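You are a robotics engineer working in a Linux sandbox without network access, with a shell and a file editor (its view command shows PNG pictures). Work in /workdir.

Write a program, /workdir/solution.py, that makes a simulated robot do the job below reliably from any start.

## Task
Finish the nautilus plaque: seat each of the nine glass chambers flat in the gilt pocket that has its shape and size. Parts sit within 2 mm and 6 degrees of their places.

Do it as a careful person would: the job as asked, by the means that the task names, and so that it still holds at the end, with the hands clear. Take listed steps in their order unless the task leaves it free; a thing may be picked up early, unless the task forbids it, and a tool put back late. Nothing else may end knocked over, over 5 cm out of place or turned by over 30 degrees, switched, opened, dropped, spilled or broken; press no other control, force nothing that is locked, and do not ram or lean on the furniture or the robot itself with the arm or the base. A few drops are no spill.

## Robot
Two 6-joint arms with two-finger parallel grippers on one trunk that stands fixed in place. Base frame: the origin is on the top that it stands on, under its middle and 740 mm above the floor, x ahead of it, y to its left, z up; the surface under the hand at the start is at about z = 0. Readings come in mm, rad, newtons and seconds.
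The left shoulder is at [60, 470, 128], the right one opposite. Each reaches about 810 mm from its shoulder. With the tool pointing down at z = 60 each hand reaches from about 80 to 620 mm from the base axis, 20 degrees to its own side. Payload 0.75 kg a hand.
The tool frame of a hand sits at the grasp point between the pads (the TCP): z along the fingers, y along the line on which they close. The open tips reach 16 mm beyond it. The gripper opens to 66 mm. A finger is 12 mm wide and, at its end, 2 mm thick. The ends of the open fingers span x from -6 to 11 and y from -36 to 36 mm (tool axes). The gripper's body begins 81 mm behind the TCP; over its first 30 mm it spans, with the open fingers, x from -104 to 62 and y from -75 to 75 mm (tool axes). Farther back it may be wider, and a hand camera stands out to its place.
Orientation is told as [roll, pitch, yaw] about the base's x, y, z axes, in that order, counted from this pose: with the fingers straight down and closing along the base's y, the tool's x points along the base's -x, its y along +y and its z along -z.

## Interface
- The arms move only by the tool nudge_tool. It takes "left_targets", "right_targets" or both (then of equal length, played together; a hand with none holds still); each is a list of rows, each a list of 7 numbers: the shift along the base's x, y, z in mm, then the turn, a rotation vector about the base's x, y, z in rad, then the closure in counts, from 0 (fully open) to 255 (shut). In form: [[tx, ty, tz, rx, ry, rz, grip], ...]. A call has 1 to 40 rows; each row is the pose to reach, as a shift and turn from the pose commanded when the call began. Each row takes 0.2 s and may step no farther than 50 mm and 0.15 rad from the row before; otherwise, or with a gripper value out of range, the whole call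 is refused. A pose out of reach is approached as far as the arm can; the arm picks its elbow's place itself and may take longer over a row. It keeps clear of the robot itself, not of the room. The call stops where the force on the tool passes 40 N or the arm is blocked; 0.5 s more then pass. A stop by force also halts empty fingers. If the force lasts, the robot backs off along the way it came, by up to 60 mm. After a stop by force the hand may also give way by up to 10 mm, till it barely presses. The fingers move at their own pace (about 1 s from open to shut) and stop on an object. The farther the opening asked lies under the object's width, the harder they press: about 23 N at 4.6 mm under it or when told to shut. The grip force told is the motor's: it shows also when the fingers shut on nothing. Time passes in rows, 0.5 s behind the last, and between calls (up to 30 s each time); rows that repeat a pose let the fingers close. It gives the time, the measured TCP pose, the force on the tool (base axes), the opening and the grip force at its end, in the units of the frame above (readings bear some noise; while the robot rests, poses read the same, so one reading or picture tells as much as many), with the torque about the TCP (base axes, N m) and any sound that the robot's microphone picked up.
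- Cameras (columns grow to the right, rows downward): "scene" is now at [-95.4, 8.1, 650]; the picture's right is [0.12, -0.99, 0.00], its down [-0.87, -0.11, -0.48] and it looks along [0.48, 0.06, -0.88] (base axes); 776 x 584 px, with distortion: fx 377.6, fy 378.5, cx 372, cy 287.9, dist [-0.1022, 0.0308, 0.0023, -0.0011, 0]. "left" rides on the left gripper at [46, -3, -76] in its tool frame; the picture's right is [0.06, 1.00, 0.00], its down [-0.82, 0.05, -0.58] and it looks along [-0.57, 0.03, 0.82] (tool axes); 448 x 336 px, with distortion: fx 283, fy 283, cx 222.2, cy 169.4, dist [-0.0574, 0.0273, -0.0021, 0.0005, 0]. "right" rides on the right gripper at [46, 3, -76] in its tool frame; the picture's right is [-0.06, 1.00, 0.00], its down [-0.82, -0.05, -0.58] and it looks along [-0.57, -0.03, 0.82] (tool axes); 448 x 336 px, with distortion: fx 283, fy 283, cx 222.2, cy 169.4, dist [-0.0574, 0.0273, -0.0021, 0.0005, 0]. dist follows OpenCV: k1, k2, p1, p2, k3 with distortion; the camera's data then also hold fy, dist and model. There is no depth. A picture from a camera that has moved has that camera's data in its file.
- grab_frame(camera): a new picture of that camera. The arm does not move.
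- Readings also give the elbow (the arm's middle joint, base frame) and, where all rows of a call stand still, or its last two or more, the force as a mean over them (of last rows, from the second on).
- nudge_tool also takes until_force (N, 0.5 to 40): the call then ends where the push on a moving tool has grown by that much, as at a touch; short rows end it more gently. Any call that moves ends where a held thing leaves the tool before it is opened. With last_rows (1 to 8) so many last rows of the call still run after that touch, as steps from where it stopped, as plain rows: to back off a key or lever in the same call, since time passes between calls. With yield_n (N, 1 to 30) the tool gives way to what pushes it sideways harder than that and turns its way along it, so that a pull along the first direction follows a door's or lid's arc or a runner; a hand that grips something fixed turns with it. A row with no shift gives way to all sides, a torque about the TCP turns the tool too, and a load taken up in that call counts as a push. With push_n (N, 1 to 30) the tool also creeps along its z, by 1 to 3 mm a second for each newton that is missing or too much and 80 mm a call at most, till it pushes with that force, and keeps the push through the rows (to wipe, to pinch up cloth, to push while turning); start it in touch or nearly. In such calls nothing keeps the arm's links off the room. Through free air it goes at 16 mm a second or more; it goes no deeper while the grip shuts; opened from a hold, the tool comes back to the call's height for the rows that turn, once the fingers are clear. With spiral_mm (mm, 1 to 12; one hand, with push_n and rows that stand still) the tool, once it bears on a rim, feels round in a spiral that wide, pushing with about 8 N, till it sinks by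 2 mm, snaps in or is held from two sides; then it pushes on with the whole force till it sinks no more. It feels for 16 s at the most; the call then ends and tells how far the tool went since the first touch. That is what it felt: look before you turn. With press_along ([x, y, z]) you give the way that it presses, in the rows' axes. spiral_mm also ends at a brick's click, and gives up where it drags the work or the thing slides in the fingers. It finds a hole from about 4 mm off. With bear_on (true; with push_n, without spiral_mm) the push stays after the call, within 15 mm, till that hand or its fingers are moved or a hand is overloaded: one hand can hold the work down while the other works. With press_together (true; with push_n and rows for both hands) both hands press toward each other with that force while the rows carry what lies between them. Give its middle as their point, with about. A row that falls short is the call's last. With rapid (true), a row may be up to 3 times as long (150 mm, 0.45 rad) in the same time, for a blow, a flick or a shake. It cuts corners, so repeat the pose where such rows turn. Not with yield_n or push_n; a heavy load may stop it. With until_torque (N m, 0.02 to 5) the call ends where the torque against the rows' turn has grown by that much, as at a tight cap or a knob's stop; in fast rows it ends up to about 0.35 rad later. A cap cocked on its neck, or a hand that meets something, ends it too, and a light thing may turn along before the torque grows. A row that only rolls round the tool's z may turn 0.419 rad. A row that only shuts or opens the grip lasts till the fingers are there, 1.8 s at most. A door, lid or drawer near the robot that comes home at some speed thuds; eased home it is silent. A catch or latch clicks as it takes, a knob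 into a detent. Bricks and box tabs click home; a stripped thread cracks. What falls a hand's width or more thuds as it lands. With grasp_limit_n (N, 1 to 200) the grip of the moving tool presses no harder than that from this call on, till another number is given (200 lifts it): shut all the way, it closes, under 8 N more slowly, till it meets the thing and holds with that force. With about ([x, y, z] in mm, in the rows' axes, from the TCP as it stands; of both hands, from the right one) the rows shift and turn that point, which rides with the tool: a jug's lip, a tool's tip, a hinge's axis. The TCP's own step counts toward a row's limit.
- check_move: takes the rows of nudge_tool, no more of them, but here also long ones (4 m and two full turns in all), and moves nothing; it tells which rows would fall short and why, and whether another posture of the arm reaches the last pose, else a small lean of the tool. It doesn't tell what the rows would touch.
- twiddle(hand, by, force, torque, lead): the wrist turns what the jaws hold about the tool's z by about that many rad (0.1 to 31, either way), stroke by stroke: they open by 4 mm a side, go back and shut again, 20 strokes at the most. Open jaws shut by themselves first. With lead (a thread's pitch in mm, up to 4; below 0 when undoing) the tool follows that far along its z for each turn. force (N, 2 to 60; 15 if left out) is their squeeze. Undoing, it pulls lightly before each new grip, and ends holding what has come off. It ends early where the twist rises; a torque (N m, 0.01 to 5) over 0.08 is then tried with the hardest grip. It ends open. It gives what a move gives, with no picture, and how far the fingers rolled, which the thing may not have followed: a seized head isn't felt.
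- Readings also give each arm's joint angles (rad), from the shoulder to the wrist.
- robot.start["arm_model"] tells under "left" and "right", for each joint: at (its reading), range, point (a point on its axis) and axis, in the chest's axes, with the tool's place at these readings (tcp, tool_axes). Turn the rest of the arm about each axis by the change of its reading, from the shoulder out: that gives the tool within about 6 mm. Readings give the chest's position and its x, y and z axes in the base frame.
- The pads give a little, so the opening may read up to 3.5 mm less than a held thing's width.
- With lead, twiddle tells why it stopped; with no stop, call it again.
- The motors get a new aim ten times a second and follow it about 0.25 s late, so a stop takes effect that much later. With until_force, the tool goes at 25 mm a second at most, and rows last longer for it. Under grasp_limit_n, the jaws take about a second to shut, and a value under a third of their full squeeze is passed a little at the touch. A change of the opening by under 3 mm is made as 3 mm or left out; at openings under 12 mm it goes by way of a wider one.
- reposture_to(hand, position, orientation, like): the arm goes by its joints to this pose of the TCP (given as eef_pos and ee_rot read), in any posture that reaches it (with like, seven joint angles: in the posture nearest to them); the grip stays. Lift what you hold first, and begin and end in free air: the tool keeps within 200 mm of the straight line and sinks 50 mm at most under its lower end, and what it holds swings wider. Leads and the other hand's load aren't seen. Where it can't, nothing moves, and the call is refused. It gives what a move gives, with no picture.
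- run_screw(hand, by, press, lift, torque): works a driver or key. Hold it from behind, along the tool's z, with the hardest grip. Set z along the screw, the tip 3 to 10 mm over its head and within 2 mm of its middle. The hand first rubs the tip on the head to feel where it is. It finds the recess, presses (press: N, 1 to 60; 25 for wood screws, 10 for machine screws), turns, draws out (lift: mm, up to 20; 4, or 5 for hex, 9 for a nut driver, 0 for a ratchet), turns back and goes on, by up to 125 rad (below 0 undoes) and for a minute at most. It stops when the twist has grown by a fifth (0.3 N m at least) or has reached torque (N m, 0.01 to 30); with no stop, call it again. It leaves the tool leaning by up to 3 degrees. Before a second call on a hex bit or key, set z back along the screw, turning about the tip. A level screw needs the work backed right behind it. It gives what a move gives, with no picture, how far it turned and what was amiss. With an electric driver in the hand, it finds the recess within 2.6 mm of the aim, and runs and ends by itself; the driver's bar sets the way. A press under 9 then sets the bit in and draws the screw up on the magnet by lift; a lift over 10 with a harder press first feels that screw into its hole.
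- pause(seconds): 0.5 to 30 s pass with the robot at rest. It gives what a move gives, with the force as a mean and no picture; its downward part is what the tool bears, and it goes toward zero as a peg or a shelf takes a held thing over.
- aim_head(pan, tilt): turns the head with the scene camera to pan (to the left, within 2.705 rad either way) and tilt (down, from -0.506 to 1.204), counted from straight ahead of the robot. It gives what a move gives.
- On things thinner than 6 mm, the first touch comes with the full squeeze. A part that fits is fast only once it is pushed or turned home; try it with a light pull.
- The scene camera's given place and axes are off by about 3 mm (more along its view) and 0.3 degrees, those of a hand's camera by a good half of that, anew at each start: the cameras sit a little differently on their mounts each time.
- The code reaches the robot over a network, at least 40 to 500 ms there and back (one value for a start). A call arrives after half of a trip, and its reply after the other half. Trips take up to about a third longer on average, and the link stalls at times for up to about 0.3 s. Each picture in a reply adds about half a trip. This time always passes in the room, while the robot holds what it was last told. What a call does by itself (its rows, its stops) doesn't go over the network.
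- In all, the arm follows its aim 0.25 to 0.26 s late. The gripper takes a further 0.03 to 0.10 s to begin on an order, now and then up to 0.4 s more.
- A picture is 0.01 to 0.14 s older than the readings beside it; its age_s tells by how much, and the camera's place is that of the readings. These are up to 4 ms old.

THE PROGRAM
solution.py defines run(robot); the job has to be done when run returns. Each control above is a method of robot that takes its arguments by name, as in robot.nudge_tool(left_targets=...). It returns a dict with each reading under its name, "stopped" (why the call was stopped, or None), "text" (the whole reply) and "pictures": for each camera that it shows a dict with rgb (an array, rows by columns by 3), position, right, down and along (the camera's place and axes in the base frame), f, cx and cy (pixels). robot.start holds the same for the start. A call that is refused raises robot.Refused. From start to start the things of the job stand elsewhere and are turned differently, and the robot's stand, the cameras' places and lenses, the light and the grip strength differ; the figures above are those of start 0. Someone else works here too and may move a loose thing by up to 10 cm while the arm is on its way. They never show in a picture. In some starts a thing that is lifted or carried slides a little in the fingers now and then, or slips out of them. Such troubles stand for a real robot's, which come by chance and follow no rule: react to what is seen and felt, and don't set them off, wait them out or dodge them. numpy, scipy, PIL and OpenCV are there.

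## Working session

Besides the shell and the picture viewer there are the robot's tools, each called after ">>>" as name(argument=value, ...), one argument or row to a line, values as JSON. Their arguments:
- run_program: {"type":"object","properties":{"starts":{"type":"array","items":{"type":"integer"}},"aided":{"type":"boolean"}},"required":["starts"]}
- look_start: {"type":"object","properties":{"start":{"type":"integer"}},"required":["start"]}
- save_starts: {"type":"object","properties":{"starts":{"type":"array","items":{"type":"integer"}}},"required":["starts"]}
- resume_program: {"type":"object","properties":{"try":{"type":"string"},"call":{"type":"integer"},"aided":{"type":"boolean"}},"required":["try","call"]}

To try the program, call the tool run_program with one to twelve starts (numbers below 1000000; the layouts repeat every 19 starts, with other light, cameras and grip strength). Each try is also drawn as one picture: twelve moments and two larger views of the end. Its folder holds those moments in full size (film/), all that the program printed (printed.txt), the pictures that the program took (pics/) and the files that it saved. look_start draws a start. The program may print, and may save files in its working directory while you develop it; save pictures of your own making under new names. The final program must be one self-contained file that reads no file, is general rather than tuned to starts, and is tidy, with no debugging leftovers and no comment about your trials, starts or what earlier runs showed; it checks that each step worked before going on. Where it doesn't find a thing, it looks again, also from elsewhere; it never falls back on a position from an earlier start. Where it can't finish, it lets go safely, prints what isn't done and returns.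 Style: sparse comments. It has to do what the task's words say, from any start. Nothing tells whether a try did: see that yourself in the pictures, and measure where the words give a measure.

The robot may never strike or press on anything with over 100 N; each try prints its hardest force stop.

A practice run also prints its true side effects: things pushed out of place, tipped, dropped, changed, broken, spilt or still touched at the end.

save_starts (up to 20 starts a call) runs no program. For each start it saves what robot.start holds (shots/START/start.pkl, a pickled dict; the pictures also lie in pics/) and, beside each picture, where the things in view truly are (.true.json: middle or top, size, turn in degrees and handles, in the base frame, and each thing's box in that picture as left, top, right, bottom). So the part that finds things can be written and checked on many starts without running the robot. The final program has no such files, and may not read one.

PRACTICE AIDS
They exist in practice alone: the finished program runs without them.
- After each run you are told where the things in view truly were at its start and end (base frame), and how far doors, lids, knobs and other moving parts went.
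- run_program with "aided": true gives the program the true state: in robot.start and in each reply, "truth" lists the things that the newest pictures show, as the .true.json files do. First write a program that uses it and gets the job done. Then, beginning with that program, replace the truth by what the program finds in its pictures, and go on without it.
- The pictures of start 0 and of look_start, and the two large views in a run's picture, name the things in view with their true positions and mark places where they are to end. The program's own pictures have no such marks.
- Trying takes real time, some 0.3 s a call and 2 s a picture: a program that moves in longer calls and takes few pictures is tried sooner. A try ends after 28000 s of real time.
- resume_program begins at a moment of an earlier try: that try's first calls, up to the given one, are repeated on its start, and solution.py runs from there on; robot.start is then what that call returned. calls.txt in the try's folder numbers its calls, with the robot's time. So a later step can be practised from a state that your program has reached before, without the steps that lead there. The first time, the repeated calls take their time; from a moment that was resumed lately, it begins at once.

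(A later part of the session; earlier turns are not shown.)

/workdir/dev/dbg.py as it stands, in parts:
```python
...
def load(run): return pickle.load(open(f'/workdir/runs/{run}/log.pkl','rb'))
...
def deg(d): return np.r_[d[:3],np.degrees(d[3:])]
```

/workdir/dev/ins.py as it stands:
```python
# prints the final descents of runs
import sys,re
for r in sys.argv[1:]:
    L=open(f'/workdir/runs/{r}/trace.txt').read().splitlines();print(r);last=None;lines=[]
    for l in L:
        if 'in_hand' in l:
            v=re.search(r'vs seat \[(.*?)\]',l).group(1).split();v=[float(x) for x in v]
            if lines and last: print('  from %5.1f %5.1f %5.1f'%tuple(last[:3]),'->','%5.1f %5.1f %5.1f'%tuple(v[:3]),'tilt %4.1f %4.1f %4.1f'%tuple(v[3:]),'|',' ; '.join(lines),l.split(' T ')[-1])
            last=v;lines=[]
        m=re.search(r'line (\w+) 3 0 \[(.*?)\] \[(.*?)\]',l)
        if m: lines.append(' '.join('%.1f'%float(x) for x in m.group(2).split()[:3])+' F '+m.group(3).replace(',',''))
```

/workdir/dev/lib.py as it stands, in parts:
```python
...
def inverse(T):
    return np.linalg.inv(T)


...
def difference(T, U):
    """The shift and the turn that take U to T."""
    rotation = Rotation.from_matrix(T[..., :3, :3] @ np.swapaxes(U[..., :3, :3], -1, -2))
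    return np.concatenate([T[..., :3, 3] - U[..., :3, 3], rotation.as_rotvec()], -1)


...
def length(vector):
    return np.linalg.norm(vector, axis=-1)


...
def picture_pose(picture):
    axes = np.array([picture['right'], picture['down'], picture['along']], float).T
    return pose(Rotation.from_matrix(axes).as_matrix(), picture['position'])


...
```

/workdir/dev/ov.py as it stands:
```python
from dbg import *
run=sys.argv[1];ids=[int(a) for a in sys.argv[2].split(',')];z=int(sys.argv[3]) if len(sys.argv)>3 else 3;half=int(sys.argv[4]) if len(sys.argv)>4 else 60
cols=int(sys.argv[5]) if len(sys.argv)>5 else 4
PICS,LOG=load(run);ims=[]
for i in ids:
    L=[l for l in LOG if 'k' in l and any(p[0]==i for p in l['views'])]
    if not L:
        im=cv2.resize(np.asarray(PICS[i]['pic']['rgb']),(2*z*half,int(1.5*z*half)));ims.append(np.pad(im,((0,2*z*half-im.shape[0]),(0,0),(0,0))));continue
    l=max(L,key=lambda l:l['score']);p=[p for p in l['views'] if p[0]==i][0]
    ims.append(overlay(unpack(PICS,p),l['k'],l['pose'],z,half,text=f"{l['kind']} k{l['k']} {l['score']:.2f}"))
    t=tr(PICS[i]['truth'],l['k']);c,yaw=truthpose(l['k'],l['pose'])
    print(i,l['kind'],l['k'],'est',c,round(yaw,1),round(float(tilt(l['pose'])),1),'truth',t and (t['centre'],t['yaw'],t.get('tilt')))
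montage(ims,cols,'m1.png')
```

```bash
cd /workdir/runs; grep -E "pic (9[6-9]|100) " 019_start49/trace.txt | grep -v plaque | cut -c1-190; python ../dev/ins.py 019_start49 019_start50 019_start52 019_start62 | awk '/start/ || /;/' | cut -c1-150;  for r in 019*; do echo $r; grep -E "TROUBLE|stopped|SET_DOWN|examine failed|does not fit|REFIND|TEXT|REFUSED" $r/trace.txt | grep -v "pick TR" | cut -c1-150 | head -6; done
```

```text
[421 874s]   in_hand pic 96 [0.92, 0.91, 0.91] at [0.27 0.02 0.97] pitch -0.6 vs seat [ 0.02 -0.65 31.5  -0.67  0.2  -0.28] 43.6 T [199, 2, 59] -90.0 0
[425 880s]   in_hand pic 97 [0.87, 0.86, 0.87] at [0.29 0.04 0.88] pitch -0.7 vs seat [ 0.35 -0.31 10.43 -0.12  0.17  0.2 ] 43.6 T [198, 3, 38] -90.0 0
[431 890s]   in_hand pic 98 [0.99, 0.99, 1.0] at [0.35 0.07 0.69] pitch -0.2 vs seat [-0.23  0.06  3.63  0.5  -0.05 -0.01] 43.6 T [198, 4, 28] -90.0 0
019_start49
  from   0.1  -0.3  11.3 ->  -0.3  -0.4   0.1 tilt  0.4  0.0  0.0 | 0.3 -0.6 3.8 F 0.3 -0.8 12.1 ; 0.0 -0.2 3.1 F 1.6 -2.1 10.8 [291, 42, 28] -90.0 0
  from   0.3  -0.3  10.4 ->  -0.2   0.1   3.6 tilt  0.5 -0.1 -0.0 | -0.2 -0.0 4.3 F 0.0 0.3 10.1 ; -0.3 -0.3 7.0 F 0.2 1.7 14.7 [198, 4, 28] -90.0 0
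019_start50
019_start52
  from  -1.2   0.4  10.3 ->  -0.6  -0.1   3.7 tilt -0.4 -1.9  0.3 | -1.1 -0.4 4.6 F 0.5 0.2 9.2 ; -1.5 -0.5 6.8 F -0.7 -0.8 14.3 [268, -42, 31] -92.0 
  from  -0.6  -0.1   3.7 ->  -0.3  -0.1   3.6 tilt -0.3 -2.8  0.3 | 0.0 0.1 5.3 F -0.5 -1.7 13.1 ; -0.1 0.5 7.8 F -2.4 2.5 12.5 [268, -43, 31] -92.0 5
  from  -0.3  -0.1   3.6 ->  -0.8   0.5   2.8 tilt  0.0 -3.9 -0.2 | -0.1 0.3 4.2 F -4.8 8.7 8.8 ; -0.2 0.2 7.0 F -10.0 23.3 9.0 [267, -42, 31] -92.0 5
  from  -0.4  -0.2  10.0 ->   0.1   0.4  -0.6 tilt  0.7 -1.2  0.0 | 0.4 -0.3 3.9 F 0.6 0.1 14.2 ; 0.4 -0.7 3.2 F -0.8 -2.1 12.0 [292, -37, 28] -90.0 1
019_start62
  from  -0.9  -0.5  11.9 ->  -1.3  -0.1   1.9 tilt -0.3 -0.4  0.9 | 0.7 -0.4 2.7 F 0.6 -1.9 4.7 ; 0.4 -0.5 4.5 F 3.7 -11.0 8.1 [267, -42, 29] -90.0 2
  from  -0.7   0.7   8.8 ->  -0.1  -1.4   3.9 tilt -0.1 -0.8  0.4 | -1.0 -0.6 4.2 F -0.8 2.0 12.1 ; -1.1 -0.4 7.0 F -0.1 -2.9 16.3 [306, -15, 32] -91.
019_start49
[234 469s]  does not fit seat
[244 490s] SET_DOWN 
[387 800s]  does not fit seat
[397 823s] SET_DOWN 
019_start50
[329 602s]   stopped nudge_tool stopped in row 4 (right hand): the held thing left the tool; the commanded pose is now the measured one None
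[329 602s] line TROUBLE it slipped out of the fingers
[329 602s] insert TROUBLE it slipped out of the fingers
019_start52
[43 114s] recheck TROUBLE it is no longer where it was
[47 126s]  examine failed 0 [210.83 171.7   16.4 ]
[380 791s] recheck TROUBLE it is no longer where it was
[408 841s] recheck TROUBLE it is no longer where it was
[436 891s] recheck TROUBLE it is no longer where it was
[464 940s] recheck TROUBLE it is no longer where it was
019_start62
[369 637s]  does not fit seat
[379 655s] SET_DOWN 
```

```bash
cd /workdir/runs; grep -E "^\[4(2[6-9]|3[0-5]) " 019_start49/trace.txt | cut -c1-170; cd ../dev; cat > t3.py <<'EOF'
from dbg import *
for run in ('019_start49','019_start52','019_start62','018_start46'):
    PICS,LOG=load(run);M={}
    for i,P in enumerate(PICS):
        if 'read' in P:
            m=inverse(P['read'])@picture_pose(P['pic']);m0=M.setdefault(P['side'],m);d=deg(difference(m,m0))
            if length(d[:3])>.5: print(run,i,d,P['pic'].get('age_s'))
print(PICS[20]['pic'].keys())
EOF
python t3.py; grep -rl "grab_frame" ../tmp/*.py | head -3; ls ../runs/019_start49 ../runs/019_start49/pics | head -12
```

```text
[428 885s]    trimmed [-0.62  0.14 -0.03 -0.15 -0.    0.27] -> [-0.01  0.43 -1.42  0.02 -0.13 -0.31] [-0.  1.  4. -1. -8. 10.]
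[429 888s]    line True 3 0 [-0.19 -0.01  4.34 -0.05  0.02  0.13] [0.0, 0.3, 10.1]
[430 890s]    line True 3 0 [-0.28 -0.32  6.95  0.01  0.    0.13] [0.2, 1.7, 14.7]
[431 890s]   in_hand pic 98 [0.99, 0.99, 1.0] at [0.35 0.07 0.69] pitch -0.2 vs seat [-0.23  0.06  3.63  0.5  -0.05 -0.01] 43.6 T [198, 4, 28] -90.0 0
[431 890s]    plaque pic 98 67 0.94 [-0.11 -0.13  2.07  0.09 -0.01  0.04]
[433 896s]    line True 6 0.25 [ 0.67  0.74  1.5   0.38 -0.18 -0.  ] [1.4, 3.9, -5.6]
[433 896s] INSERT True
019_start49 2 [ 0.17  1.64  0.42 -0.05  0.05 -0.1 ] 0.137
019_start49 3 [ 1.05  0.16  0.32  0.07 -0.1  -0.1 ] 0.138
019_start49 4 [ 0.62 -0.05  0.04 -0.06 -0.06 -0.08] 0.132
019_start49 8 [ 0.4   0.23 -0.28 -0.03  0.04  0.05] 0.122
019_start49 9 [-0.29  0.45  0.19 -0.05 -0.01 -0.13] 0.111
019_start49 10 [ 0.64 -0.15  0.46  0.   -0.11 -0.05] 0.133
019_start49 11 [ 1.49  0.62  0.46  0.03 -0.09  0.01] 0.131
019_start49 12 [ 1.12  0.23  0.57  0.06 -0.05 -0.13] 0.132
019_start49 13 [ 1.26  0.27  0.25  0.09 -0.05 -0.15] 0.111
019_start49 14 [ 0.61 -0.2   0.1   0.03 -0.04 -0.12] 0.112
019_start49 15 [ 0.9   0.42  0.25 -0.01 -0.03 -0.14] 0.111
019_start49 16 [ 0.65  0.23  0.27 -0.02 -0.07 -0.11] 0.109
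019_start49 17 [-0.08  0.71  0.37 -0.02  0.07 -0.06] 0.12
019_start49 18 [ 0.78  0.    0.29 -0.06 -0.1  -0.02] 0.125
019_start49 21 [-0.31 -0.38  0.16 -0.12 -0.06  0.03] 0.121
019_start49 23 [-0.3  -0.23 -0.33 -0.07 -0.1   0.  ] 0.125
019_start49 29 [-0.3   0.98  0.23 -0.11  0.03  0.01] 0.135
019_start49 32 [-0.13  0.87  0.3  -0.04  0.04 -0.05] 0.133
019_start49 33 [-0.21  0.81  0.39 -0.12 -0.   -0.06] 0.134
019_start49 34 [ 1.3   0.64  0.32  0.11 -0.04 -0.07] 0.116
019_start49 35 [ 1.37  1.07  0.29  0.07 -0.02 -0.11] 0.121
019_start49 36 [ 1.01  0.73  0.54  0.05 -0.03 -0.09] 0.136
019_start49 37 [-0.19  0.88 -0.08 -0.12  0.03 -0.01] 0.134
019_start49 38 [ 0.92  0.14  0.19 -0.1  -0.07 -0.07] 0.122
019_start49 49 [ 0.07  1.36  0.13 -0.01  0.12 -0.01] 0.109
019_start49 50 [ 1.1   0.27  0.31  0.01 -0.04 -0.12] 0.126
019_start49 51 [ 0.12  0.4   0.49 -0.13 -0.01 -0.05] 0.114
019_start49 52 [ 0.4   0.29 -0.04 -0.06  0.01 -0.03] 0.132
019_start49 53 [ 0.13  0.61 -0.16  0.06  0.   -0.16] 0.131
019_start49 55 [-0.31  1.07  0.19 -0.06  0.07 -0.08] 0.136
019_start49 57 [-0.13  1.24  0.48  0.01  0.11 -0.09] 0.139
019_start49 58 [-0.21  1.22  0.53 -0.03  0.06 -0.1 ] 0.124
019_start49 59 [-0.31  0.92  0.01 -0.09  0.07 -0.12] 0.139
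019_start49 60 [ 0.66  1.41  0.16  0.09  0.06 -0.02] 0.118
019_start49 61 [ 0.66  1.6   0.54  0.11  0.01 -0.01] 0.14
019_start49 62 [ 0.88  1.68  0.26  0.04  0.11 -0.15] 0.113
019_start49 63 [-0.37  0.89  0.62 -0.05  0.03 -0.03] 0.14
019_start49 64 [ 0.82 -0.08  0.33 -0.02 -0.12 -0.01] 0.125
019_start49 75 [-0.67  0.69 -0.18 -0.02  0.03 -0.02] 0.126
019_start49 76 [ 0.72  0.11  0.19 -0.   -0.1  -0.03] 0.132
019_start49 77 [ 0.41  0.11  0.42 -0.06 -0.09 -0.04] 0.111
019_start49 78 [ 0.85  0.07  0.55 -0.07 -0.02 -0.03] 0.124
019_start49 79 [ 0.83 -0.17  0.22 -0.05 -0.1   0.01] 0.139
019_start49 80 [-0.04  1.19  0.05 -0.    0.09 -0.11] 0.115
019_start49 81 [-0.18  1.2   0.25 -0.03  0.05 -0.09] 0.133
019_start49 82 [ 0.11  1.46  0.59 -0.03  0.06 -0.13] 0.122
019_start49 83 [-0.1   0.7   0.15 -0.07  0.04 -0.07] 0.127
019_start49 84 [ 0.84  0.11  0.3  -0.06 -0.03 -0.07] 0.128
019_start49 95 [-0.29 -0.23 -0.43 -0.21 -0.   -0.05] 0.127
019_start49 98 [-0.19  0.15  3.12 -0.07  0.07 -0.04] 0.141
019_start49 101 [-0.07  0.46  0.3   0.    0.   -0.21] 0.11
019_start49 102 [ 0.85  0.08  0.15 -0.03 -0.08 -0.1 ] 0.125
019_start49 103 [ 0.96 -0.17  0.36 -0.01 -0.09 -0.08] 0.124
019_start49 104 [ 0.7   0.28  0.47 -0.04 -0.04 -0.05] 0.109
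019_start49 105 [ 0.66  0.38  0.13 -0.01 -0.11 -0.07] 0.117
019_start49 109 [-0.11  0.91  0.12 -0.08  0.   -0.11] 0.114
019_start49 112 [ 0.53 -0.16 -0.09 -0.05 -0.01  0.09] 0.127
019_start49 113 [-0.35  0.77  0.29 -0.08  0.02 -0.14] 0.115
019_start49 114 [ 0.46 -0.15  0.48  0.   -0.08 -0.11] 0.14
019_start49 115 [-0.35  1.04  0.28 -0.11  0.07 -0.03] 0.131
019_start52 2 [ 0.81 -1.43 -0.2   0.19 -0.03 -0.04] 0.062
019_start52 3 [-0.88 -0.65 -0.23 -0.02 -0.12  0.01] 0.078
019_start52 6 [ 0.22  0.29  0.44 -0.1   0.32 -0.06] 0.07
019_start52 9 [ 0.53 -0.5  -0.29  0.03  0.04  0.06] 0.09
019_start52 10 [-0.23  0.1  -0.44 -0.02 -0.09  0.01] 0.074
019_start52 11 [-0.81 -1.87 -0.31  0.1  -0.2  -0.08] 0.075
019_start52 12 [ 0.79 -0.34 -0.3   0.06 -0.02 -0.04] 0.082
019_start52 15 [-0.65  0.04 -0.4  -0.04 -0.11 -0.04] 0.065
019_start52 16 [-0.57 -1.82 -0.27  0.02 -0.2  -0.14] 0.091
019_start52 17 [-0.91 -1.86 -0.15  0.04 -0.25 -0.07] 0.072
019_start52 18 [-0.2  -1.94 -0.46  0.16 -0.17 -0.05] 0.082
019_start52 19 [-0.45 -0.25 -0.12 -0.07 -0.17  0.04] 0.073
019_start52 20 [-0.83 -0.13 -0.19 -0.03 -0.09 -0.07] 0.074
019_start52 21 [-0.6  -0.07 -0.45 -0.11 -0.13 -0.06] 0.068
019_start52 22 [-0.68  0.07 -0.13 -0.03 -0.02 -0.05] 0.074
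019_start52 23 [-0.82 -0.25  0.01 -0.06 -0.07 -0.  ] 0.079
019_start52 24 [-0.68 -0.05 -0.46 -0.03 -0.11  0.  ] 0.067
019_start52 25 [-0.72  0.15  0.04 -0.08 -0.07 -0.  ] 0.08
019_start52 26 [-0.88 -0.11 -0.17 -0.02 -0.1  -0.05] 0.093
019_start52 27 [ 0.82 -0.78 -0.43  0.1   0.06 -0.01] 0.087
019_start52 31 [ 0.69 -0.49  0.37 -0.01  0.3  -0.18] 0.092
019_start52 35 [ 0.16  0.15  0.57 -0.07  0.19 -0.05] 0.086
019_start52 39 [ 0.72 -0.53 -0.28  0.03  0.02 -0.04] 0.062
019_start52 40 [-0.66 -0.18 -0.24  0.01 -0.1  -0.04] 0.077
019_start52 44 [-1.3  -1.31 -0.56 -0.04 -0.19 -0.05] 0.068
019_start52 45 [-1.15 -1.33  0.36  0.02 -0.21  0.09] 0.092
019_start52 46 [-1.01 -1.29 -0.2   0.01 -0.19 -0.02] 0.065
019_start52 47 [ 0.66 -0.33 -0.46  0.06  0.04 -0.05] 0.073
019_start52 48 [-0.65  0.07 -0.09 -0.07 -0.04 -0.08] 0.087
019_start52 52 [ 0.32  0.14  0.38 -0.1   0.29 -0.11] 0.081
019_start52 53 [ 0.34  0.36  0.24 -0.12  0.23 -0.16] 0.088
019_start52 59 [ 0.67 -1.32 -0.56  0.19 -0.02 -0.01] 0.092
019_start52 60 [-0.92 -0.34 -0.06 -0.04 -0.17 -0.02] 0.075
019_start52 61 [ 0.68 -0.35 -0.36  0.07  0.03 -0.08] 0.084
019_start52 62 [ 0.68 -0.03  0.09  0.09  0.07 -0.02] 0.061
019_start52 63 [ 0.66 -0.2  -0.34 -0.03  0.   -0.04] 0.069
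019_start52 64 [ 0.13 -1.97 -0.52  0.15 -0.17 -0.1 ] 0.08
019_start52 65 [ 0.03 -2.09 -0.19  0.13 -0.21 -0.14] 0.082
019_start52 66 [-0.12 -1.9  -0.32  0.21 -0.17 -0.  ] 0.062
019_start52 67 [ 0.92 -0.7  -0.5   0.06  0.09 -0.01] 0.065
019_start52 68 [-0.82 -0.1  -0.23 -0.02 -0.08 -0.07] 0.079
019_start52 69 [ 0.35  0.02  0.37 -0.05  0.26 -0.06] 0.072
019_start52 70 [ 0.44 -0.45  0.24  0.02  0.04 -0.08] 0.076
019_start52 75 [ 0.21 -0.4   0.38  0.24  0.27 -0.05] 0.086
019_start52 76 [ 0.1  -0.53  0.33  0.21  0.18 -0.07] 0.08
019_start52 79 [ 0.6  -0.08 -0.33  0.08  0.01 -0.12] 0.086
019_start52 80 [-1.01 -0.3  -0.13 -0.01 -0.13 -0.13] 0.09
019_start52 81 [-1.06 -0.14 -0.56 -0.02 -0.19 -0.02] 0.068
019_start52 82 [-1.   -0.24 -0.36 -0.06 -0.16 -0.02] 0.082
019_start52 83 [-1.08 -0.36 -0.55 -0.03 -0.17 -0.06] 0.076
019_start52 84 [-1.02 -0.4  -0.56 -0.06 -0.18  0.01] 0.073
019_start52 85 [ 0.68 -1.07 -0.44  0.19  0.01  0.  ] 0.091
019_start52 86 [ 0.68 -1.02 -0.31  0.14  0.   -0.1 ] 0.085
019_start52 87 [ 1.15 -1.03 -0.34  0.21 -0.01 -0.02] 0.072
019_start52 88 [ 1.16 -0.54 -0.27  0.11  0.05 -0.02] 0.075
019_start52 89 [-0.43 -0.1  -0.29  0.   -0.09  0.01] 0.09
019_start52 94 [ 0.52  0.01  0.49 -0.1   0.27 -0.09] 0.083
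019_start52 96 [ 0.28  0.07  0.55  0.03  0.08 -0.11] 0.076
019_start52 110 [-0.13 -0.25  0.67 -0.02  0.28 -0.09] 0.074
019_start52 113 [ 0.26  0.4   0.2   0.06  0.08 -0.18] 0.093
019_start52 114 [ 0.42  0.14  0.33 -0.02  0.33 -0.08] 0.09
019_start52 115 [-0.17  0.15  0.46  0.13  0.07 -0.02] 0.075
019_start52 123 [-1.06 -0.69 -0.23 -0.05 -0.14 -0.05] 0.068
019_start52 124 [-0.99 -0.83 -0.53 -0.03 -0.14 -0.09] 0.085
019_start52 125 [-1.   -0.53 -0.41 -0.04 -0.17 -0.08] 0.085
019_start52 126 [-0.97 -0.6  -0.46  0.01 -0.23  0.01] 0.082
019_start52 127 [ 0.58 -0.08 -0.29  0.02  0.03  0.  ] 0.074
019_start52 129 [ 0.32 -0.05 -0.62 -0.03 -0.01 -0.04] 0.065
019_start52 130 [ 0.87 -0.81 -0.48  0.08  0.07 -0.05] 0.085
019_start52 131 [-0.53 -0.   -0.16 -0.05  0.    0.  ] 0.09
019_start52 132 [ 0.19  0.46  0.1  -0.16  0.16 -0.06] 0.066
019_start52 134 [ 0.8  -0.57 -0.38  0.09 -0.06 -0.07] 0.078
019_start52 136 [ 0.79 -0.5  -0.31  0.05  0.05  0.03] 0.084
019_start52 137 [-0.34  0.04 -0.46  0.02  0.02 -0.1 ] 0.069
019_start52 140 [-0.32  0.28  0.38  0.06  0.07 -0.04] 0.074
019_start52 141 [ 0.37  0.06  0.5   0.02  0.16 -0.12] 0.061
019_start52 142 [ 0.56  0.09  0.49 -0.14  0.28 -0.14] 0.077
019_start52 146 [ 0.37 -0.21  0.28 -0.08  0.26 -0.09] 0.087
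019_start52 147 [ 0.04  0.1   0.6   0.04  0.09 -0.08] 0.07
019_start52 151 [ 0.4  -0.1   0.3   0.09  0.1  -0.06] 0.083
019_start52 154 [ 0.37  0.05  0.33 -0.06  0.25 -0.08] 0.076
019_start52 159 [-0.41  0.1   0.32  0.04  0.06 -0.06] 0.089
019_start52 163 [-0.06 -0.21  0.69  0.09  0.06 -0.04] 0.071
019_start52 166 [ 0.61 -0.59 -0.27  0.07 -0.04 -0.05] 0.075
019_start52 167 [-0.66  0.11 -0.31 -0.07 -0.07  0.03] 0.079
019_start52 168 [ 0.82 -0.62 -0.32  0.04  0.01  0.03] 0.088
019_start52 169 [-0.44  0.13 -0.3  -0.06 -0.12 -0.01] 0.092
019_start62 2 [ 0.08  1.41  0.06 -0.14 -0.16 -0.04] 0.025
019_start62 3 [ 1.24  0.27 -0.19 -0.14  0.18 -0.03] 0.045
019_start62 8 [ 0.21  0.44 -0.24  0.01 -0.12 -0.03] 0.039
019_start62 9 [-0.16  0.74  0.03 -0.04 -0.07  0.04] 0.05
019_start62 10 [ 0.53 -0.32  0.13 -0.02  0.11 -0.01] 0.032
019_start62 11 [ 1.18  0.09  0.13 -0.18  0.18 -0.12] 0.037
019_start62 12 [ 1.18  0.4   0.05 -0.12  0.18 -0.03] 0.042
019_start62 13 [ 1.35 -0.05 -0.13 -0.11  0.2   0.03] 0.033
019_start62 14 [ 0.7  -0.05  0.1  -0.08  0.17 -0.05] 0.045
019_start62 15 [ 0.99  0.07 -0.06 -0.06  0.22 -0.02] 0.033
019_start62 16 [ 0.79  0.05  0.11 -0.04  0.14 -0.02] 0.031
019_start62 17 [-0.22  0.75  0.13  0.   -0.07  0.  ] 0.041
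019_start62 18 [ 0.56 -0.22  0.33  0.02  0.1  -0.  ] 0.026
019_start62 29 [-0.12  0.72 -0.19 -0.   -0.05 -0.04] 0.029
019_start62 30 [ 0.68  0.03 -0.2   0.    0.03  0.06] 0.028
019_start62 31 [ 1.82  0.45  0.13 -0.17  0.15  0.  ] 0.017
019_start62 32 [ 1.56  0.06  0.04 -0.18  0.17 -0.08] 0.045
019_start62 33 [ 1.47  0.16 -0.39 -0.2   0.12 -0.05] 0.037
019_start62 34 [ 1.4   0.51  0.17 -0.23  0.08 -0.08] 0.038
019_start62 35 [ 1.77  0.73  0.13 -0.25  0.13 -0.  ] 0.022
019_start62 36 [ 1.6   0.41  0.   -0.24  0.16  0.03] 0.02
019_start62 37 [ 1.5   0.82 -0.3  -0.29  0.11 -0.06] 0.045
019_start62 38 [-0.31  0.91  0.3  -0.05 -0.12  0.02] 0.026
019_start62 39 [ 0.98 -0.2   0.31 -0.05  0.11 -0.02] 0.031
019_start62 42 [-0.06  0.7  -0.27  0.08 -0.22 -0.11] 0.038
019_start62 43 [ 0.01  0.7  -0.04  0.03 -0.22 -0.05] 0.03
019_start62 44 [ 0.15  0.42 -0.44  0.05 -0.19 -0.07] 0.031
019_start62 51 [ 0.61 -0.4   0.26 -0.01  0.08  0.04] 0.031
019_start62 52 [-0.12  0.56  0.17 -0.   -0.06 -0.06] 0.037
019_start62 54 [-0.46  0.42 -0.16 -0.   -0.11 -0.01] 0.049
019_start62 55 [ 0.47 -0.22  0.2  -0.    0.07 -0.02] 0.04
019_start62 58 [ 0.01  0.49 -0.17 -0.02 -0.04 -0.06] 0.017
019_start62 59 [ 0.52 -0.1  -0.1  -0.06  0.13 -0.08] 0.043
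019_start62 64 [-0.16  0.4  -0.41  0.26 -0.03 -0.02] 0.042
019_start62 65 [ 0.18  0.51 -0.16  0.06 -0.26 -0.12] 0.029
019_start62 70 [-0.24  0.48  0.08 -0.   -0.02 -0.08] 0.034
019_start62 71 [ 0.81 -0.23 -0.23 -0.02  0.08 -0.09] 0.029
019_start62 72 [ 1.54  1.1   0.19 -0.24  0.01 -0.01] 0.022
019_start62 73 [ 1.38  1.33  0.17 -0.25  0.05  0.03] 0.033
019_start62 74 [ 1.79  1.   -0.09 -0.23  0.06  0.  ] 0.034
019_start62 75 [ 0.07  1.12  0.04 -0.09 -0.13 -0.06] 0.038
019_start62 76 [-0.06  1.07 -0.22 -0.08 -0.08  0.04] 0.024
019_start62 77 [ 0.2   1.07 -0.04 -0.07 -0.12 -0.07] 0.024
019_start62 79 [ 0.52 -0.27  0.08 -0.05  0.11  0.01] 0.018
019_start62 80 [-0.45  0.23 -0.25  0.25 -0.04 -0.13] 0.023
019_start62 82 [-0.33  0.22 -0.41  0.28 -0.04 -0.04] 0.044
019_start62 83 [-0.49  0.23 -0.19  0.25 -0.09 -0.05] 0.038
019_start62 95 [ 0.01  0.58 -0.07 -0.01 -0.1  -0.07] 0.041
019_start62 97 [ 1.01 -0.16  0.19 -0.1   0.17 -0.02] 0.036
019_start62 98 [ 0.6  -0.23  0.39  0.02  0.12 -0.06] 0.033
019_start62 99 [ 0.44 -0.06  0.45 -0.02  0.12 -0.02] 0.037
019_start62 100 [ 0.49 -0.14  0.34 -0.    0.06  0.01] 0.049
019_start62 104 [ 0.14  0.64 -0.16 -0.05 -0.1   0.05] 0.046
019_start62 105 [ 0.78 -0.06  0.27 -0.05  0.1  -0.04] 0.047
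019_start62 109 [ 0.76 -0.38  0.04 -0.02  0.08  0.06] 0.021
019_start62 110 [-0.    1.23  0.01 -0.06 -0.09 -0.02] 0.033
019_start62 111 [ 0.49 -0.08 -0.29 -0.03  0.08  0.01] 0.021
018_start46 2 [ 1.06 -0.91 -0.38  0.11 -0.09  0.01] 0.037
018_start46 3 [-1.23 -1.15 -0.04 -0.02 -0.03 -0.07] 0.017
018_start46 4 [-0.56 -0.07 -0.04 -0.04 -0.01  0.03] 0.037
018_start46 7 [ 0.59 -0.36  0.38  0.07  0.01 -0.03] 0.045
018_start46 8 [ 0.45 -0.4   0.43 -0.09 -0.02  0.  ] 0.031
018_start46 10 [-0.88 -0.01 -0.34 -0.03 -0.02 -0.02] 0.024
018_start46 11 [-1.04 -1.34 -0.08 -0.01 -0.07 -0.02] 0.033
018_start46 12 [-1.37 -1.16 -0.08 -0.05 -0.05 -0.  ] 0.027
018_start46 13 [-1.11 -1.46 -0.4  -0.09 -0.03 -0.08] 0.035
018_start46 14 [-0.95 -0.33 -0.34 -0.04 -0.02 -0.05] 0.034
018_start46 15 [-0.88 -0.43  0.04 -0.01 -0.07 -0.01] 0.034
018_start46 16 [-0.94 -0.34  0.15 -0.03  0.04 -0.03] 0.021
018_start46 17 [ 0.63 -0.37 -0.28  0.03 -0.04 -0.03] 0.034
018_start46 18 [-0.8  -0.21 -0.15 -0.01  0.04  0.01] 0.042
018_start46 19 [ 0.47 -0.19  0.15  0.07  0.08  0.04] 0.045
018_start46 22 [ 0.57 -0.17  0.22 -0.    0.04 -0.02] 0.027
018_start46 23 [ 0.75 -0.22  0.28  0.04  0.02  0.05] 0.027
018_start46 24 [ 0.6  -0.43  0.06  0.01  0.03  0.05] 0.025
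018_start46 27 [ 0.53  0.03  0.18 -0.12  0.05 -0.02] 0.05
018_start46 30 [ 0.94 -1.03 -0.1   0.01 -0.06 -0.13] 0.026
018_start46 31 [ 0.46  0.52 -0.01 -0.07  0.05  0.02] 0.036
018_start46 35 [-1.02 -1.41 -0.23 -0.06 -0.04 -0.04] 0.049
018_start46 36 [-0.65 -0.04 -0.09 -0.    0.01 -0.02] 0.022
018_start46 37 [-0.61 -0.   -0.05 -0.03 -0.03  0.01] 0.025
018_start46 38 [-0.72 -0.14 -0.33 -0.07 -0.11 -0.1 ] 0.033
018_start46 39 [-0.9  -1.7  -0.14 -0.01 -0.12  0.01] 0.023
018_start46 40 [-0.77 -1.53 -0.14 -0.   -0.05 -0.03] 0.023
018_start46 41 [-0.59 -1.67 -0.17  0.04 -0.1   0.  ] 0.049
018_start46 42 [-0.76 -1.56 -0.04 -0.01 -0.12 -0.04] 0.039
018_start46 43 [-0.71 -1.56  0.13 -0.09 -0.08 -0.06] 0.033
018_start46 44 [-0.89 -1.46 -0.18 -0.05 -0.03 -0.08] 0.033
018_start46 45 [-0.86 -1.5   0.17 -0.09 -0.12 -0.04] 0.034
018_start46 46 [-0.84 -1.54  0.31 -0.07 -0.11 -0.08] 0.024
018_start46 47 [-0.88 -1.61  0.21 -0.03 -0.15  0.01] 0.021
018_start46 48 [-0.73 -1.38  0.04 -0.08 -0.1  -0.09] 0.046
018_start46 49 [-0.89 -1.45  0.04 -0.06 -0.1   0.01] 0.047
018_start46 50 [-0.74 -1.59 -0.08 -0.03 -0.07 -0.01] 0.021
018_start46 51 [ 0.56 -0.12 -0.11  0.05  0.01  0.03] 0.024
018_start46 52 [-0.73 -0.2  -0.43  0.01 -0.06 -0.  ] 0.042
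018_start46 53 [ 0.39  0.19  0.36 -0.11  0.03  0.03] 0.018
018_start46 58 [ 0.74  0.27  0.23 -0.04  0.08 -0.01] 0.02
018_start46 59 [ 0.52  0.14 -0.03 -0.    0.07 -0.03] 0.049
018_start46 60 [ 0.48  0.31  0.45  0.03  0.12 -0.01] 0.046
018_start46 61 [ 0.41  0.42  0.04 -0.09  0.05 -0.08] 0.036
018_start46 62 [ 0.23 -0.44  0.31 -0.01  0.    0.04] 0.05
018_start46 64 [-0.87 -0.66 -0.18 -0.02 -0.06 -0.05] 0.024
018_start46 65 [ 0.66 -1.38  0.01  0.09 -0.1   0.06] 0.022
018_start46 66 [ 0.92 -1.06 -0.19  0.02 -0.06 -0.05] 0.024
018_start46 67 [ 0.77 -1.56 -0.09  0.04 -0.07 -0.08] 0.039
018_start46 68 [ 0.37 -1.89 -0.19  0.01 -0.08 -0.02] 0.022
018_start46 69 [ 0.36 -1.59 -0.33 -0.02 -0.04 -0.06] 0.041
018_start46 70 [ 0.39 -1.63 -0.25  0.02 -0.06 -0.05] 0.019
018_start46 72 [-0.77 -0.37 -0.33 -0.01  0.03 -0.07] 0.025
018_start46 74 [ 0.4  -0.3   0.13 -0.01 -0.05  0.06] 0.032
018_start46 75 [ 0.31 -0.19  0.96 -0.13  0.19  0.05] 0.041
018_start46 76 [ 0.21 -0.25  0.59 -0.03  0.05 -0.02] 0.02
018_start46 78 [ 0.96 -0.21  0.09 -0.03  0.04  0.01] 0.029
018_start46 79 [ 0.54 -0.48  0.29  0.03  0.03  0.  ] 0.038
018_start46 80 [ 0.59 -0.48  0.22 -0.01  0.06  0.  ] 0.028
018_start46 84 [-0.83 -0.4  -0.49  0.01  0.   -0.01] 0.044
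018_start46 88 [ 0.98 -0.63 -0.04  0.07 -0.06 -0.07] 0.031
018_start46 89 [ 0.75 -0.81 -0.18  0.1  -0.07 -0.08] 0.047
018_start46 90 [ 0.68 -0.72  0.08  0.02 -0.07 -0.05] 0.04
018_start46 91 [ 1.03 -0.24 -0.14  0.05 -0.02 -0.08] 0.022
018_start46 92 [-0.72 -0.36 -0.26 -0.01 -0.07  0.03] 0.018
018_start46 93 [ 0.49  0.29  0.42 -0.05  0.09 -0.02] 0.048
018_start46 102 [ 0.41 -0.27  0.31 -0.05 -0.02  0.07] 0.037
018_start46 104 [-0.96 -0.42  0.05 -0.09 -0.09 -0.06] 0.02
018_start46 105 [ 0.98 -1.01  0.07  0.03 -0.09 -0.03] 0.025
018_start46 106 [ 1.05 -1.32 -0.01  0.08 -0.09 -0.07] 0.033
018_start46 107 [ 0.73 -1.01 -0.17  0.05 -0.05 -0.01] 0.023
018_start46 108 [ 0.98 -1.04 -0.12  0.05 -0.1   0.01] 0.023
018_start46 112 [-0.12  0.6  -0.24 -0.02 -0.02 -0.02] 0.03
018_start46 115 [ 0.62 -0.38 -0.16 -0.04 -0.01  0.02] 0.027
018_start46 116 [-0.56 -0.08 -0.   -0.01  0.02  0.02] 0.021
018_start46 117 [ 0.83 -1.15 -0.09  0.05 -0.07 -0.02] 0.037
018_start46 118 [ 0.39  0.03  0.42 -0.07  0.05  0.05] 0.027
018_start46 120 [ 0.51 -0.18 -0.15  0.08 -0.   -0.07] 0.026
018_start46 121 [-0.87  0.01 -0.25  0.01  0.02 -0.08] 0.028
018_start46 122 [ 0.61 -0.43 -0.15  0.04  0.01  0.01] 0.037
018_start46 123 [-0.95 -0.6  -0.12  0.05 -0.01 -0.13] 0.029
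dict_keys(['position', 'right', 'down', 'along', 'f', 'cx', 'cy', 'fy', 'dist', 'model', 'age_s', 'rgb'])
../tmp/explib.py
../tmp/mot.py
../runs/019_start49:
calls.txt
film
film.png
log.pkl
pics
printed.txt
solution.py
trace.txt

../runs/019_start49/pics:
000_left.json
```

```bash
cd /workdir; grep -n "grab_frame" tmp/*.py | cut -c1-200 | head -5; grep -l "grab" runs/00*/printed.txt | head; grep -h -m2 -i "keys\|grab" runs/00*/printed.txt | cut -c1-400 | head -5
```

```text
tmp/explib.py:25:        r=s.r.grab_frame(camera=cam or s.side)
tmp/mot.py:45:        r=s.r.grab_frame(camera=cam or s.side);c=cam or s.side
dict_keys(['stopped', 'text', 'taken', 'truth', 'pictures'])
```

>>> run_program(
  starts=[54,55,56,57],
  aided=true,
)

```text
start 54: the program ran to its end; ended at 906 s after 490 calls; force stops 0; side effects: none; picture: runs/020_start54/film.png
truly, at the start (base frame, mm): teal glass chamber middle [154.0, 149.0, 16.0], turned -52.0 degrees; teal glass chamber middle [158.0, -161.0, 16.0], turned 49.0 degrees; teal glass chamber middle [196.0, 204.0, 16.0], turned 56.0 degrees; blue glass chamber middle [199.0, -265.0, 16.0], turned -4.0 degrees; blue glass chamber middle [105.0, 234.0, 13.0], turned 93.0 degrees; green glass chamber middle [139.0, -340.0, 16.0], turned 31.0 degrees; green glass chamber middle [292.0, 193.0, 16.0], turned -20.0 degrees; white glass chamber middle [218.0, -337.0, 16.0], turned -121.0 degrees; brown glass chamber middle [251.0, 284.0, 16.0], turned -107.0 degrees; right glass chamber board middle [198.0, -255.0, 4.0], turned -90.0 degrees; left glass chamber board middle [206.0, 233.0, 4.0], turned -92.0 degrees
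truly, at the end (base frame, mm): teal glass chamber middle [217.0, -42.0, 28.0], turned -90.0 degrees; teal glass chamber middle [242.0, -38.0, 28.0], turned -90.0 degrees; teal glass chamber middle [255.0, -14.0, 28.0], turned -90.0 degrees; blue glass chamber middle [257.0, 20.0, 28.0], turned -90.0 degrees; blue glass chamber middle [241.0, 42.0, 28.0], turned -90.0 degrees; green glass chamber middle [198.0, 50.0, 28.0], turned -90.0 degrees; green glass chamber middle [165.0, 41.0, 28.0], turned -90.0 degrees; white glass chamber middle [149.0, 3.0, 28.0], turned -90.0 degrees; brown glass chamber middle [149.0, -45.0, 28.0], turned -90.0 degrees; left glass chamber board middle [206.0, 233.0, 4.0], turned -92.0 degrees; right glass chamber board middle [198.0, -255.0, 4.0], turned -90.0 degrees
chamber 4: it is no longer where it was
all nine chambers are seated
calls 490 pics 122 sim 906 real 711

start 55: the program ran to its end; ended at 963 s after 500 calls; force stops 0; side effects: none; picture: runs/020_start55/film.png
truly, at the start (base frame, mm): teal glass chamber middle [303.0, 286.0, 16.0], turned 29.0 degrees; teal glass chamber middle [359.0, -290.0, 8.0], turned 19.0 degrees; teal glass chamber middle [162.0, 219.0, 16.0], turned 128.0 degrees; blue glass chamber middle [296.0, -368.0, 16.0], turned -47.0 degrees; blue glass chamber middle [204.0, 148.0, 16.0], turned -133.0 degrees; green glass chamber middle [205.0, -260.0, 16.0], turned 149.0 degrees; green glass chamber middle [313.0, 147.0, 16.0], turned 54.0 degrees; white glass chamber middle [170.0, -377.0, 16.0], turned 153.0 degrees; brown glass chamber middle [337.0, 367.0, 14.0], turned 6.0 degrees; left glass chamber board middle [248.0, 245.0, 4.0], turned -90.0 degrees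; right glass chamber board middle [256.0, -263.0, 4.0], turned -92.0 degrees; nautilus plaque middle [248.0, -5.0, 13.0], turned -90.0 degrees
truly, at the end (base frame, mm): teal glass chamber middle [268.0, -42.0, 28.0], turned -90.0 degrees; teal glass chamber middle [292.0, -37.0, 28.0], turned -90.0 degrees; teal glass chamber middle [306.0, -15.0, 28.0], turned -91.0 degrees; blue glass chamber middle [307.0, 20.0, 28.0], turned -90.0 degrees; blue glass chamber middle [291.0, 42.0, 28.0], turned -90.0 degrees; green glass chamber middle [249.0, 51.0, 28.0], turned -90.0 degrees; green glass chamber middle [216.0, 41.0, 28.0], turned -90.0 degrees; white glass chamber middle [199.0, 3.0, 28.0], turned -89.0 degrees; brown glass chamber middle [199.0, -46.0, 28.0], turned -90.0 degrees; right glass chamber board middle [256.0, -263.0, 4.0], turned -92.0 degrees; left glass chamber board middle [248.0, 245.0, 4.0], turned -90.0 degrees
chamber 8: the fingers did not get round it
all nine chambers are seated
calls 500 pics 118 sim 963 real 745

start 56: the program ran to its end; ended at 795 s after 442 calls; force stops 0; side effects: none; picture: runs/020_start56/film.png
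truly, at the start (base frame, mm): teal glass chamber middle [94.0, 270.0, 8.0], turned 94.0 degrees; teal glass chamber middle [168.0, -146.0, 16.0], turned -5.0 degrees; teal glass chamber middle [95.0, 219.0, 12.0], turned -147.0 degrees; blue glass chamber middle [104.0, -206.0, 15.0], turned -101.0 degrees; blue glass chamber middle [153.0, 325.0, 16.0], turned -60.0 degrees; green glass chamber middle [287.0, -252.0, 17.0], turned -118.0 degrees; green glass chamber middle [233.0, 172.0, 16.0], turned -103.0 degrees; white glass chamber middle [212.0, -380.0, 14.0], turned 161.0 degrees; brown glass chamber middle [204.0, 249.0, 16.0], turned -163.0 degrees; right glass chamber board middle [198.0, -255.0, 4.0], turned -90.0 degrees; left glass chamber board middle [198.0, 245.0, 4.0], turned -90.0 degrees
truly, at the end (base frame, mm): teal glass chamber middle [217.0, -42.0, 28.0], turned -90.0 degrees; teal glass chamber middle [242.0, -37.0, 28.0], turned -90.0 degrees; teal glass chamber middle [256.0, -14.0, 28.0], turned -91.0 degrees; blue glass chamber middle [257.0, 21.0, 28.0], turned -90.0 degrees; blue glass chamber middle [241.0, 43.0, 28.0], turned -90.0 degrees; green glass chamber middle [198.0, 51.0, 28.0], turned -90.0 degrees; green glass chamber middle [165.0, 41.0, 28.0], turned -90.0 degrees; white glass chamber middle [149.0, 3.0, 28.0], turned -89.0 degrees; brown glass chamber middle [150.0, -45.0, 28.0], turned -90.0 degrees; right glass chamber board middle [198.0, -255.0, 4.0], turned -90.0 degrees; left glass chamber board middle [198.0, 245.0, 4.0], turned -90.0 degrees
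all nine chambers are seated
calls 442 pics 110 sim 795 real 617

start 57: the program ran to its end; ended at 963 s after 477 calls; force stops 0; side effects: none; picture: runs/020_start57/film.png
truly, at the start (base frame, mm): teal glass chamber middle [178.0, 152.0, 16.0], turned -155.0 degrees; teal glass chamber middle [255.0, -231.0, 16.0], turned 27.0 degrees; teal glass chamber middle [247.0, 202.0, 16.0], turned -149.0 degrees; blue glass chamber middle [181.0, -234.0, 16.0], turned 43.0 degrees; blue glass chamber middle [186.0, 302.0, 16.0], turned -177.0 degrees; green glass chamber middle [310.0, -310.0, 16.0], turned 72.0 degrees; green glass chamber middle [324.0, 173.0, 16.0], turned 37.0 degrees; white glass chamber middle [197.0, -337.0, 16.0], turned 179.0 degrees; brown glass chamber middle [331.0, 343.0, 16.0], turned 132.0 degrees; right glass chamber board middle [248.0, -255.0, 4.0], turned -90.0 degrees; left glass chamber board middle [248.0, 245.0, 4.0], turned -90.0 degrees
truly, at the end (base frame, mm): teal glass chamber middle [267.0, -42.0, 28.0], turned -91.0 degrees; teal glass chamber middle [292.0, -37.0, 28.0], turned -90.0 degrees; teal glass chamber middle [305.0, -14.0, 28.0], turned -90.0 degrees; blue glass chamber middle [306.0, 19.0, 28.0], turned -90.0 degrees; blue glass chamber middle [291.0, 43.0, 28.0], turned -91.0 degrees; green glass chamber middle [248.0, 50.0, 28.0], turned -90.0 degrees; green glass chamber middle [216.0, 42.0, 28.0], turned -90.0 degrees; white glass chamber middle [199.0, 3.0, 28.0], turned -90.0 degrees; brown glass chamber middle [199.0, -45.0, 28.0], turned -90.0 degrees; right glass chamber board middle [248.0, -255.0, 4.0], turned -90.0 degrees; left glass chamber board middle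 [248.0, 245.0, 4.0], turned -90.0 degrees
chamber 4: it slipped out of the fingers
all nine chambers are seated
calls 477 pics 121 sim 963 real 754
```

```bash
cd /workdir/runs; for r in 020*; do echo $r; grep -E "TROUBLE|stopped|SET_DOWN|examine failed|does not fit|REFIND|TEXT|REFUSED" $r/trace.txt | grep -v -E "pick TR|insert TR" | cut -c1-110 | head -8; done; grep -v -E "plaque pic|  check" 020_start55/trace.txt | awk '/done with 6/{f=1} /SET_DOWN/{f=0} f' | cut -c1-170 | grep -v "True 40"| head -36
```

```text
020_start54
[158 308s] recheck TROUBLE it is no longer where it was
[163 320s]  examine failed 3 [ 205.73 -259.33   16.06]
[191 371s]  does not fit seat
[200 388s] SET_DOWN 
020_start55
[390 739s]  does not fit seat
[401 766s] SET_DOWN 
020_start56
[376 667s]  examine failed 8 [208. 248.  18.]
020_start57
[174 351s]   stopped nudge_tool stopped in row 15 (right hand): the held thing left the tool; the commanded po
[174 351s] line TROUBLE it slipped out of the fingers
[406 810s]  does not fit seat
[415 828s] SET_DOWN 
[307 607s] =========== done with 6 True
[323 643s]  identify pics [79, 80] [7, 8] [0.63, 0.61] (7, array([ 169.41, -384.38,   15.04]), 0.0, 'low', 7.0)
[332 643s]  grip right 7 [ 0.33 -0.94  0.  ] [ 0.  0. -1.] 38.6 12
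[336 657s]    line True 15 0.25 [ 0.16  0.07  0.63  0.19 -0.18 -0.16] [-0.5, 2.0, 6.3]
[337 657s]   recheck pic 81 [0.94] [ 0.06 -0.48  0.8   0.04 -0.02 -0.07] tip [-5.87 -2.04 31.61] T [170, -377, 16] 153.0 0
[339 660s]    line True 8 0.25 [0.33 0.34 0.96 0.04 0.11 0.12] [-0.2, 1.1, 5.7]
[339 660s]    settled [0.33 0.34 0.96 0.04 0.11 0.12]
[340 662s]    line True 5 0.0 [0.67 0.04 4.27 0.03 0.04 0.04] [1.8, 1.4, 5.5]
[341 662s]   recheck pic 82 [0.85] [-0.21  0.45 -0.12  0.02 -0.12  0.11] tip [-4.63 -2.21  4.2 ] T [170, -377, 16] 153.0 0
[342 664s]    line True 5 0.5 [ 0.42 -0.19  4.32 -0.18  0.07 -0.23] [2.9, 1.4, 4.2]
[343 664s]   recheck pic 83 [0.9] [-0.05 -0.09  0.14  0.04  0.02 -0.1 ] tip [-5.12 -2.37  3.99] T [170, -377, 16] 153.0 0
[344 666s]    line True 5 0.5 [ 0.25 -0.19  3.88 -0.26  0.03 -0.14] [3.4, 0.9, 3.6]
[345 666s]   recheck pic 84 [0.87] [ 0.    0.01 -0.11 -0.   -0.03  0.04] tip [-5.17 -2.58  3.81] T [170, -377, 16] 153.0 0
[345 666s] pick TROUBLE the fingers did not get round it
[346 669s]    line True 10 0.25 [-0.66  0.19  1.16  0.09 -0.3   0.02] [1.9, 0.3, -8.0]
[362 699s]  identify pics [85, 86] [7, 8] [0.58] None
[367 705s]  identify pics [85, 86, 87] [7, 8] [0.59] None
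[367 705s]  identify pics [86, 87] [7, 8] [0.64, 0.63] (7, array([ 169.16, -384.99,   15.47]), 0.0, 'low', 7.5)
[377 705s]  grip right 7 [-0.32  0.92 -0.21] [ 0.07 -0.2  -0.98] 38.6 12
[382 729s]    line True 15 0.25 [-0.41  0.41  0.44  0.29  0.07 -0.02] [0.7, 0.0, 6.3]
[383 729s]   recheck pic 88 [0.94] [ 0.34  2.   -0.45 -0.07  0.07  0.09] tip [-7.18  2.06 32.  ] T [170, -377, 16] 153.0 0
[385 732s]    line True 8 0.25 [ 0.1   0.08  0.58  0.07 -0.13 -0.09] [1.9, 0.0, 5.2]
[385 732s]    settled [ 0.1   0.08  0.58  0.07 -0.13 -0.09]
[386 735s]    line True 5 0.0 [-0.27 -0.15  0.86  0.14 -0.1  -0.04] [0.3, 1.1, 5.7]
[387 735s]   recheck pic 89 [0.79] [-0.45  0.19 -0.06 -0.09  0.15  0.2 ] tip [-5.18 -2.63  0.71] T [170, -377, 16] 153.0 0
[388 736s]   shut 38.5
[389 739s]    line True 12 0.25 [-0.29 -0.11 -0.41  0.02  0.36  0.29] [0.7, 0.7, -8.0]
[390 739s]   in_hand pic 90 [0.68, 0.67, 0.68] at [0.68 5.59 0.16] pitch -11.5 vs seat [ -27.93 -391.21   16.44   -0.9     0.07 -115.92] 38.5 T [169, -377, 45] 154.0 0
[390 739s] PICK 
[390 739s]  does not fit seat
[390 739s] INSERT False
[394 742s]    line True 20 0.25 [-0.02 -0.59 -0.55 -0.06 -0.07 -0.32] [1.3, -0.2, -7.4]
[395 744s]    line True 30 0.25 [-0.82 -0.95  0.36 -0.12  0.01 -0.05] [-5.1, -3.8, -0.7]
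[397 758s]    line True 30 0.25 [ 0.21 -1.14 -0.68 -0.33  0.16 -0.05] [-9.4, -7.1, -0.5]
[398 760s]    line True 15 0.25 [ 0.3  -0.54  0.89 -0.28  0.15 -0.03] [1.4, 0.7, 3.2]
[398 760s]    settled [ 0.3  -0.54  0.89 -0.28  0.15 -0.03]
```

```bash
cd /workdir/dev; python ov.py 020_start55 79,80,85,86,87 3 70 3 >/dev/null; grep -v -E "line True|plaque pic|settled|  check" ../runs/020_start56/trace.txt | grep -A3 "examine failed 8" | cut -c1-170;grep -m1 "recheck pic.*T \[.*" <(awk '/examine failed 8/{f=1} f' ../runs/020_start56/trace.txt) | cut -c1-170
```

```text
[376 667s]  examine failed 8 [208. 248.  18.]
[379 674s] survey [201. -10.] 37 {8: [[160.0, 202.0]]}
[385 688s]  identify pics [93, 94] [8] [0.78, 0.75] (8, array([161.3 , 212.12,  14.75]), 0.0, 'low', 6.7)
[386 688s]  grip left 8 [ 1. -0.  0.] [ 0.  0. -1.] 48.4 12
[389 696s]   recheck pic 95 [0.63] [ 0.47  0.11  0.87 -0.03  0.05  0.29] tip [-0.24  1.17 30.32] T [154, 200, 16] -147.0 0
```

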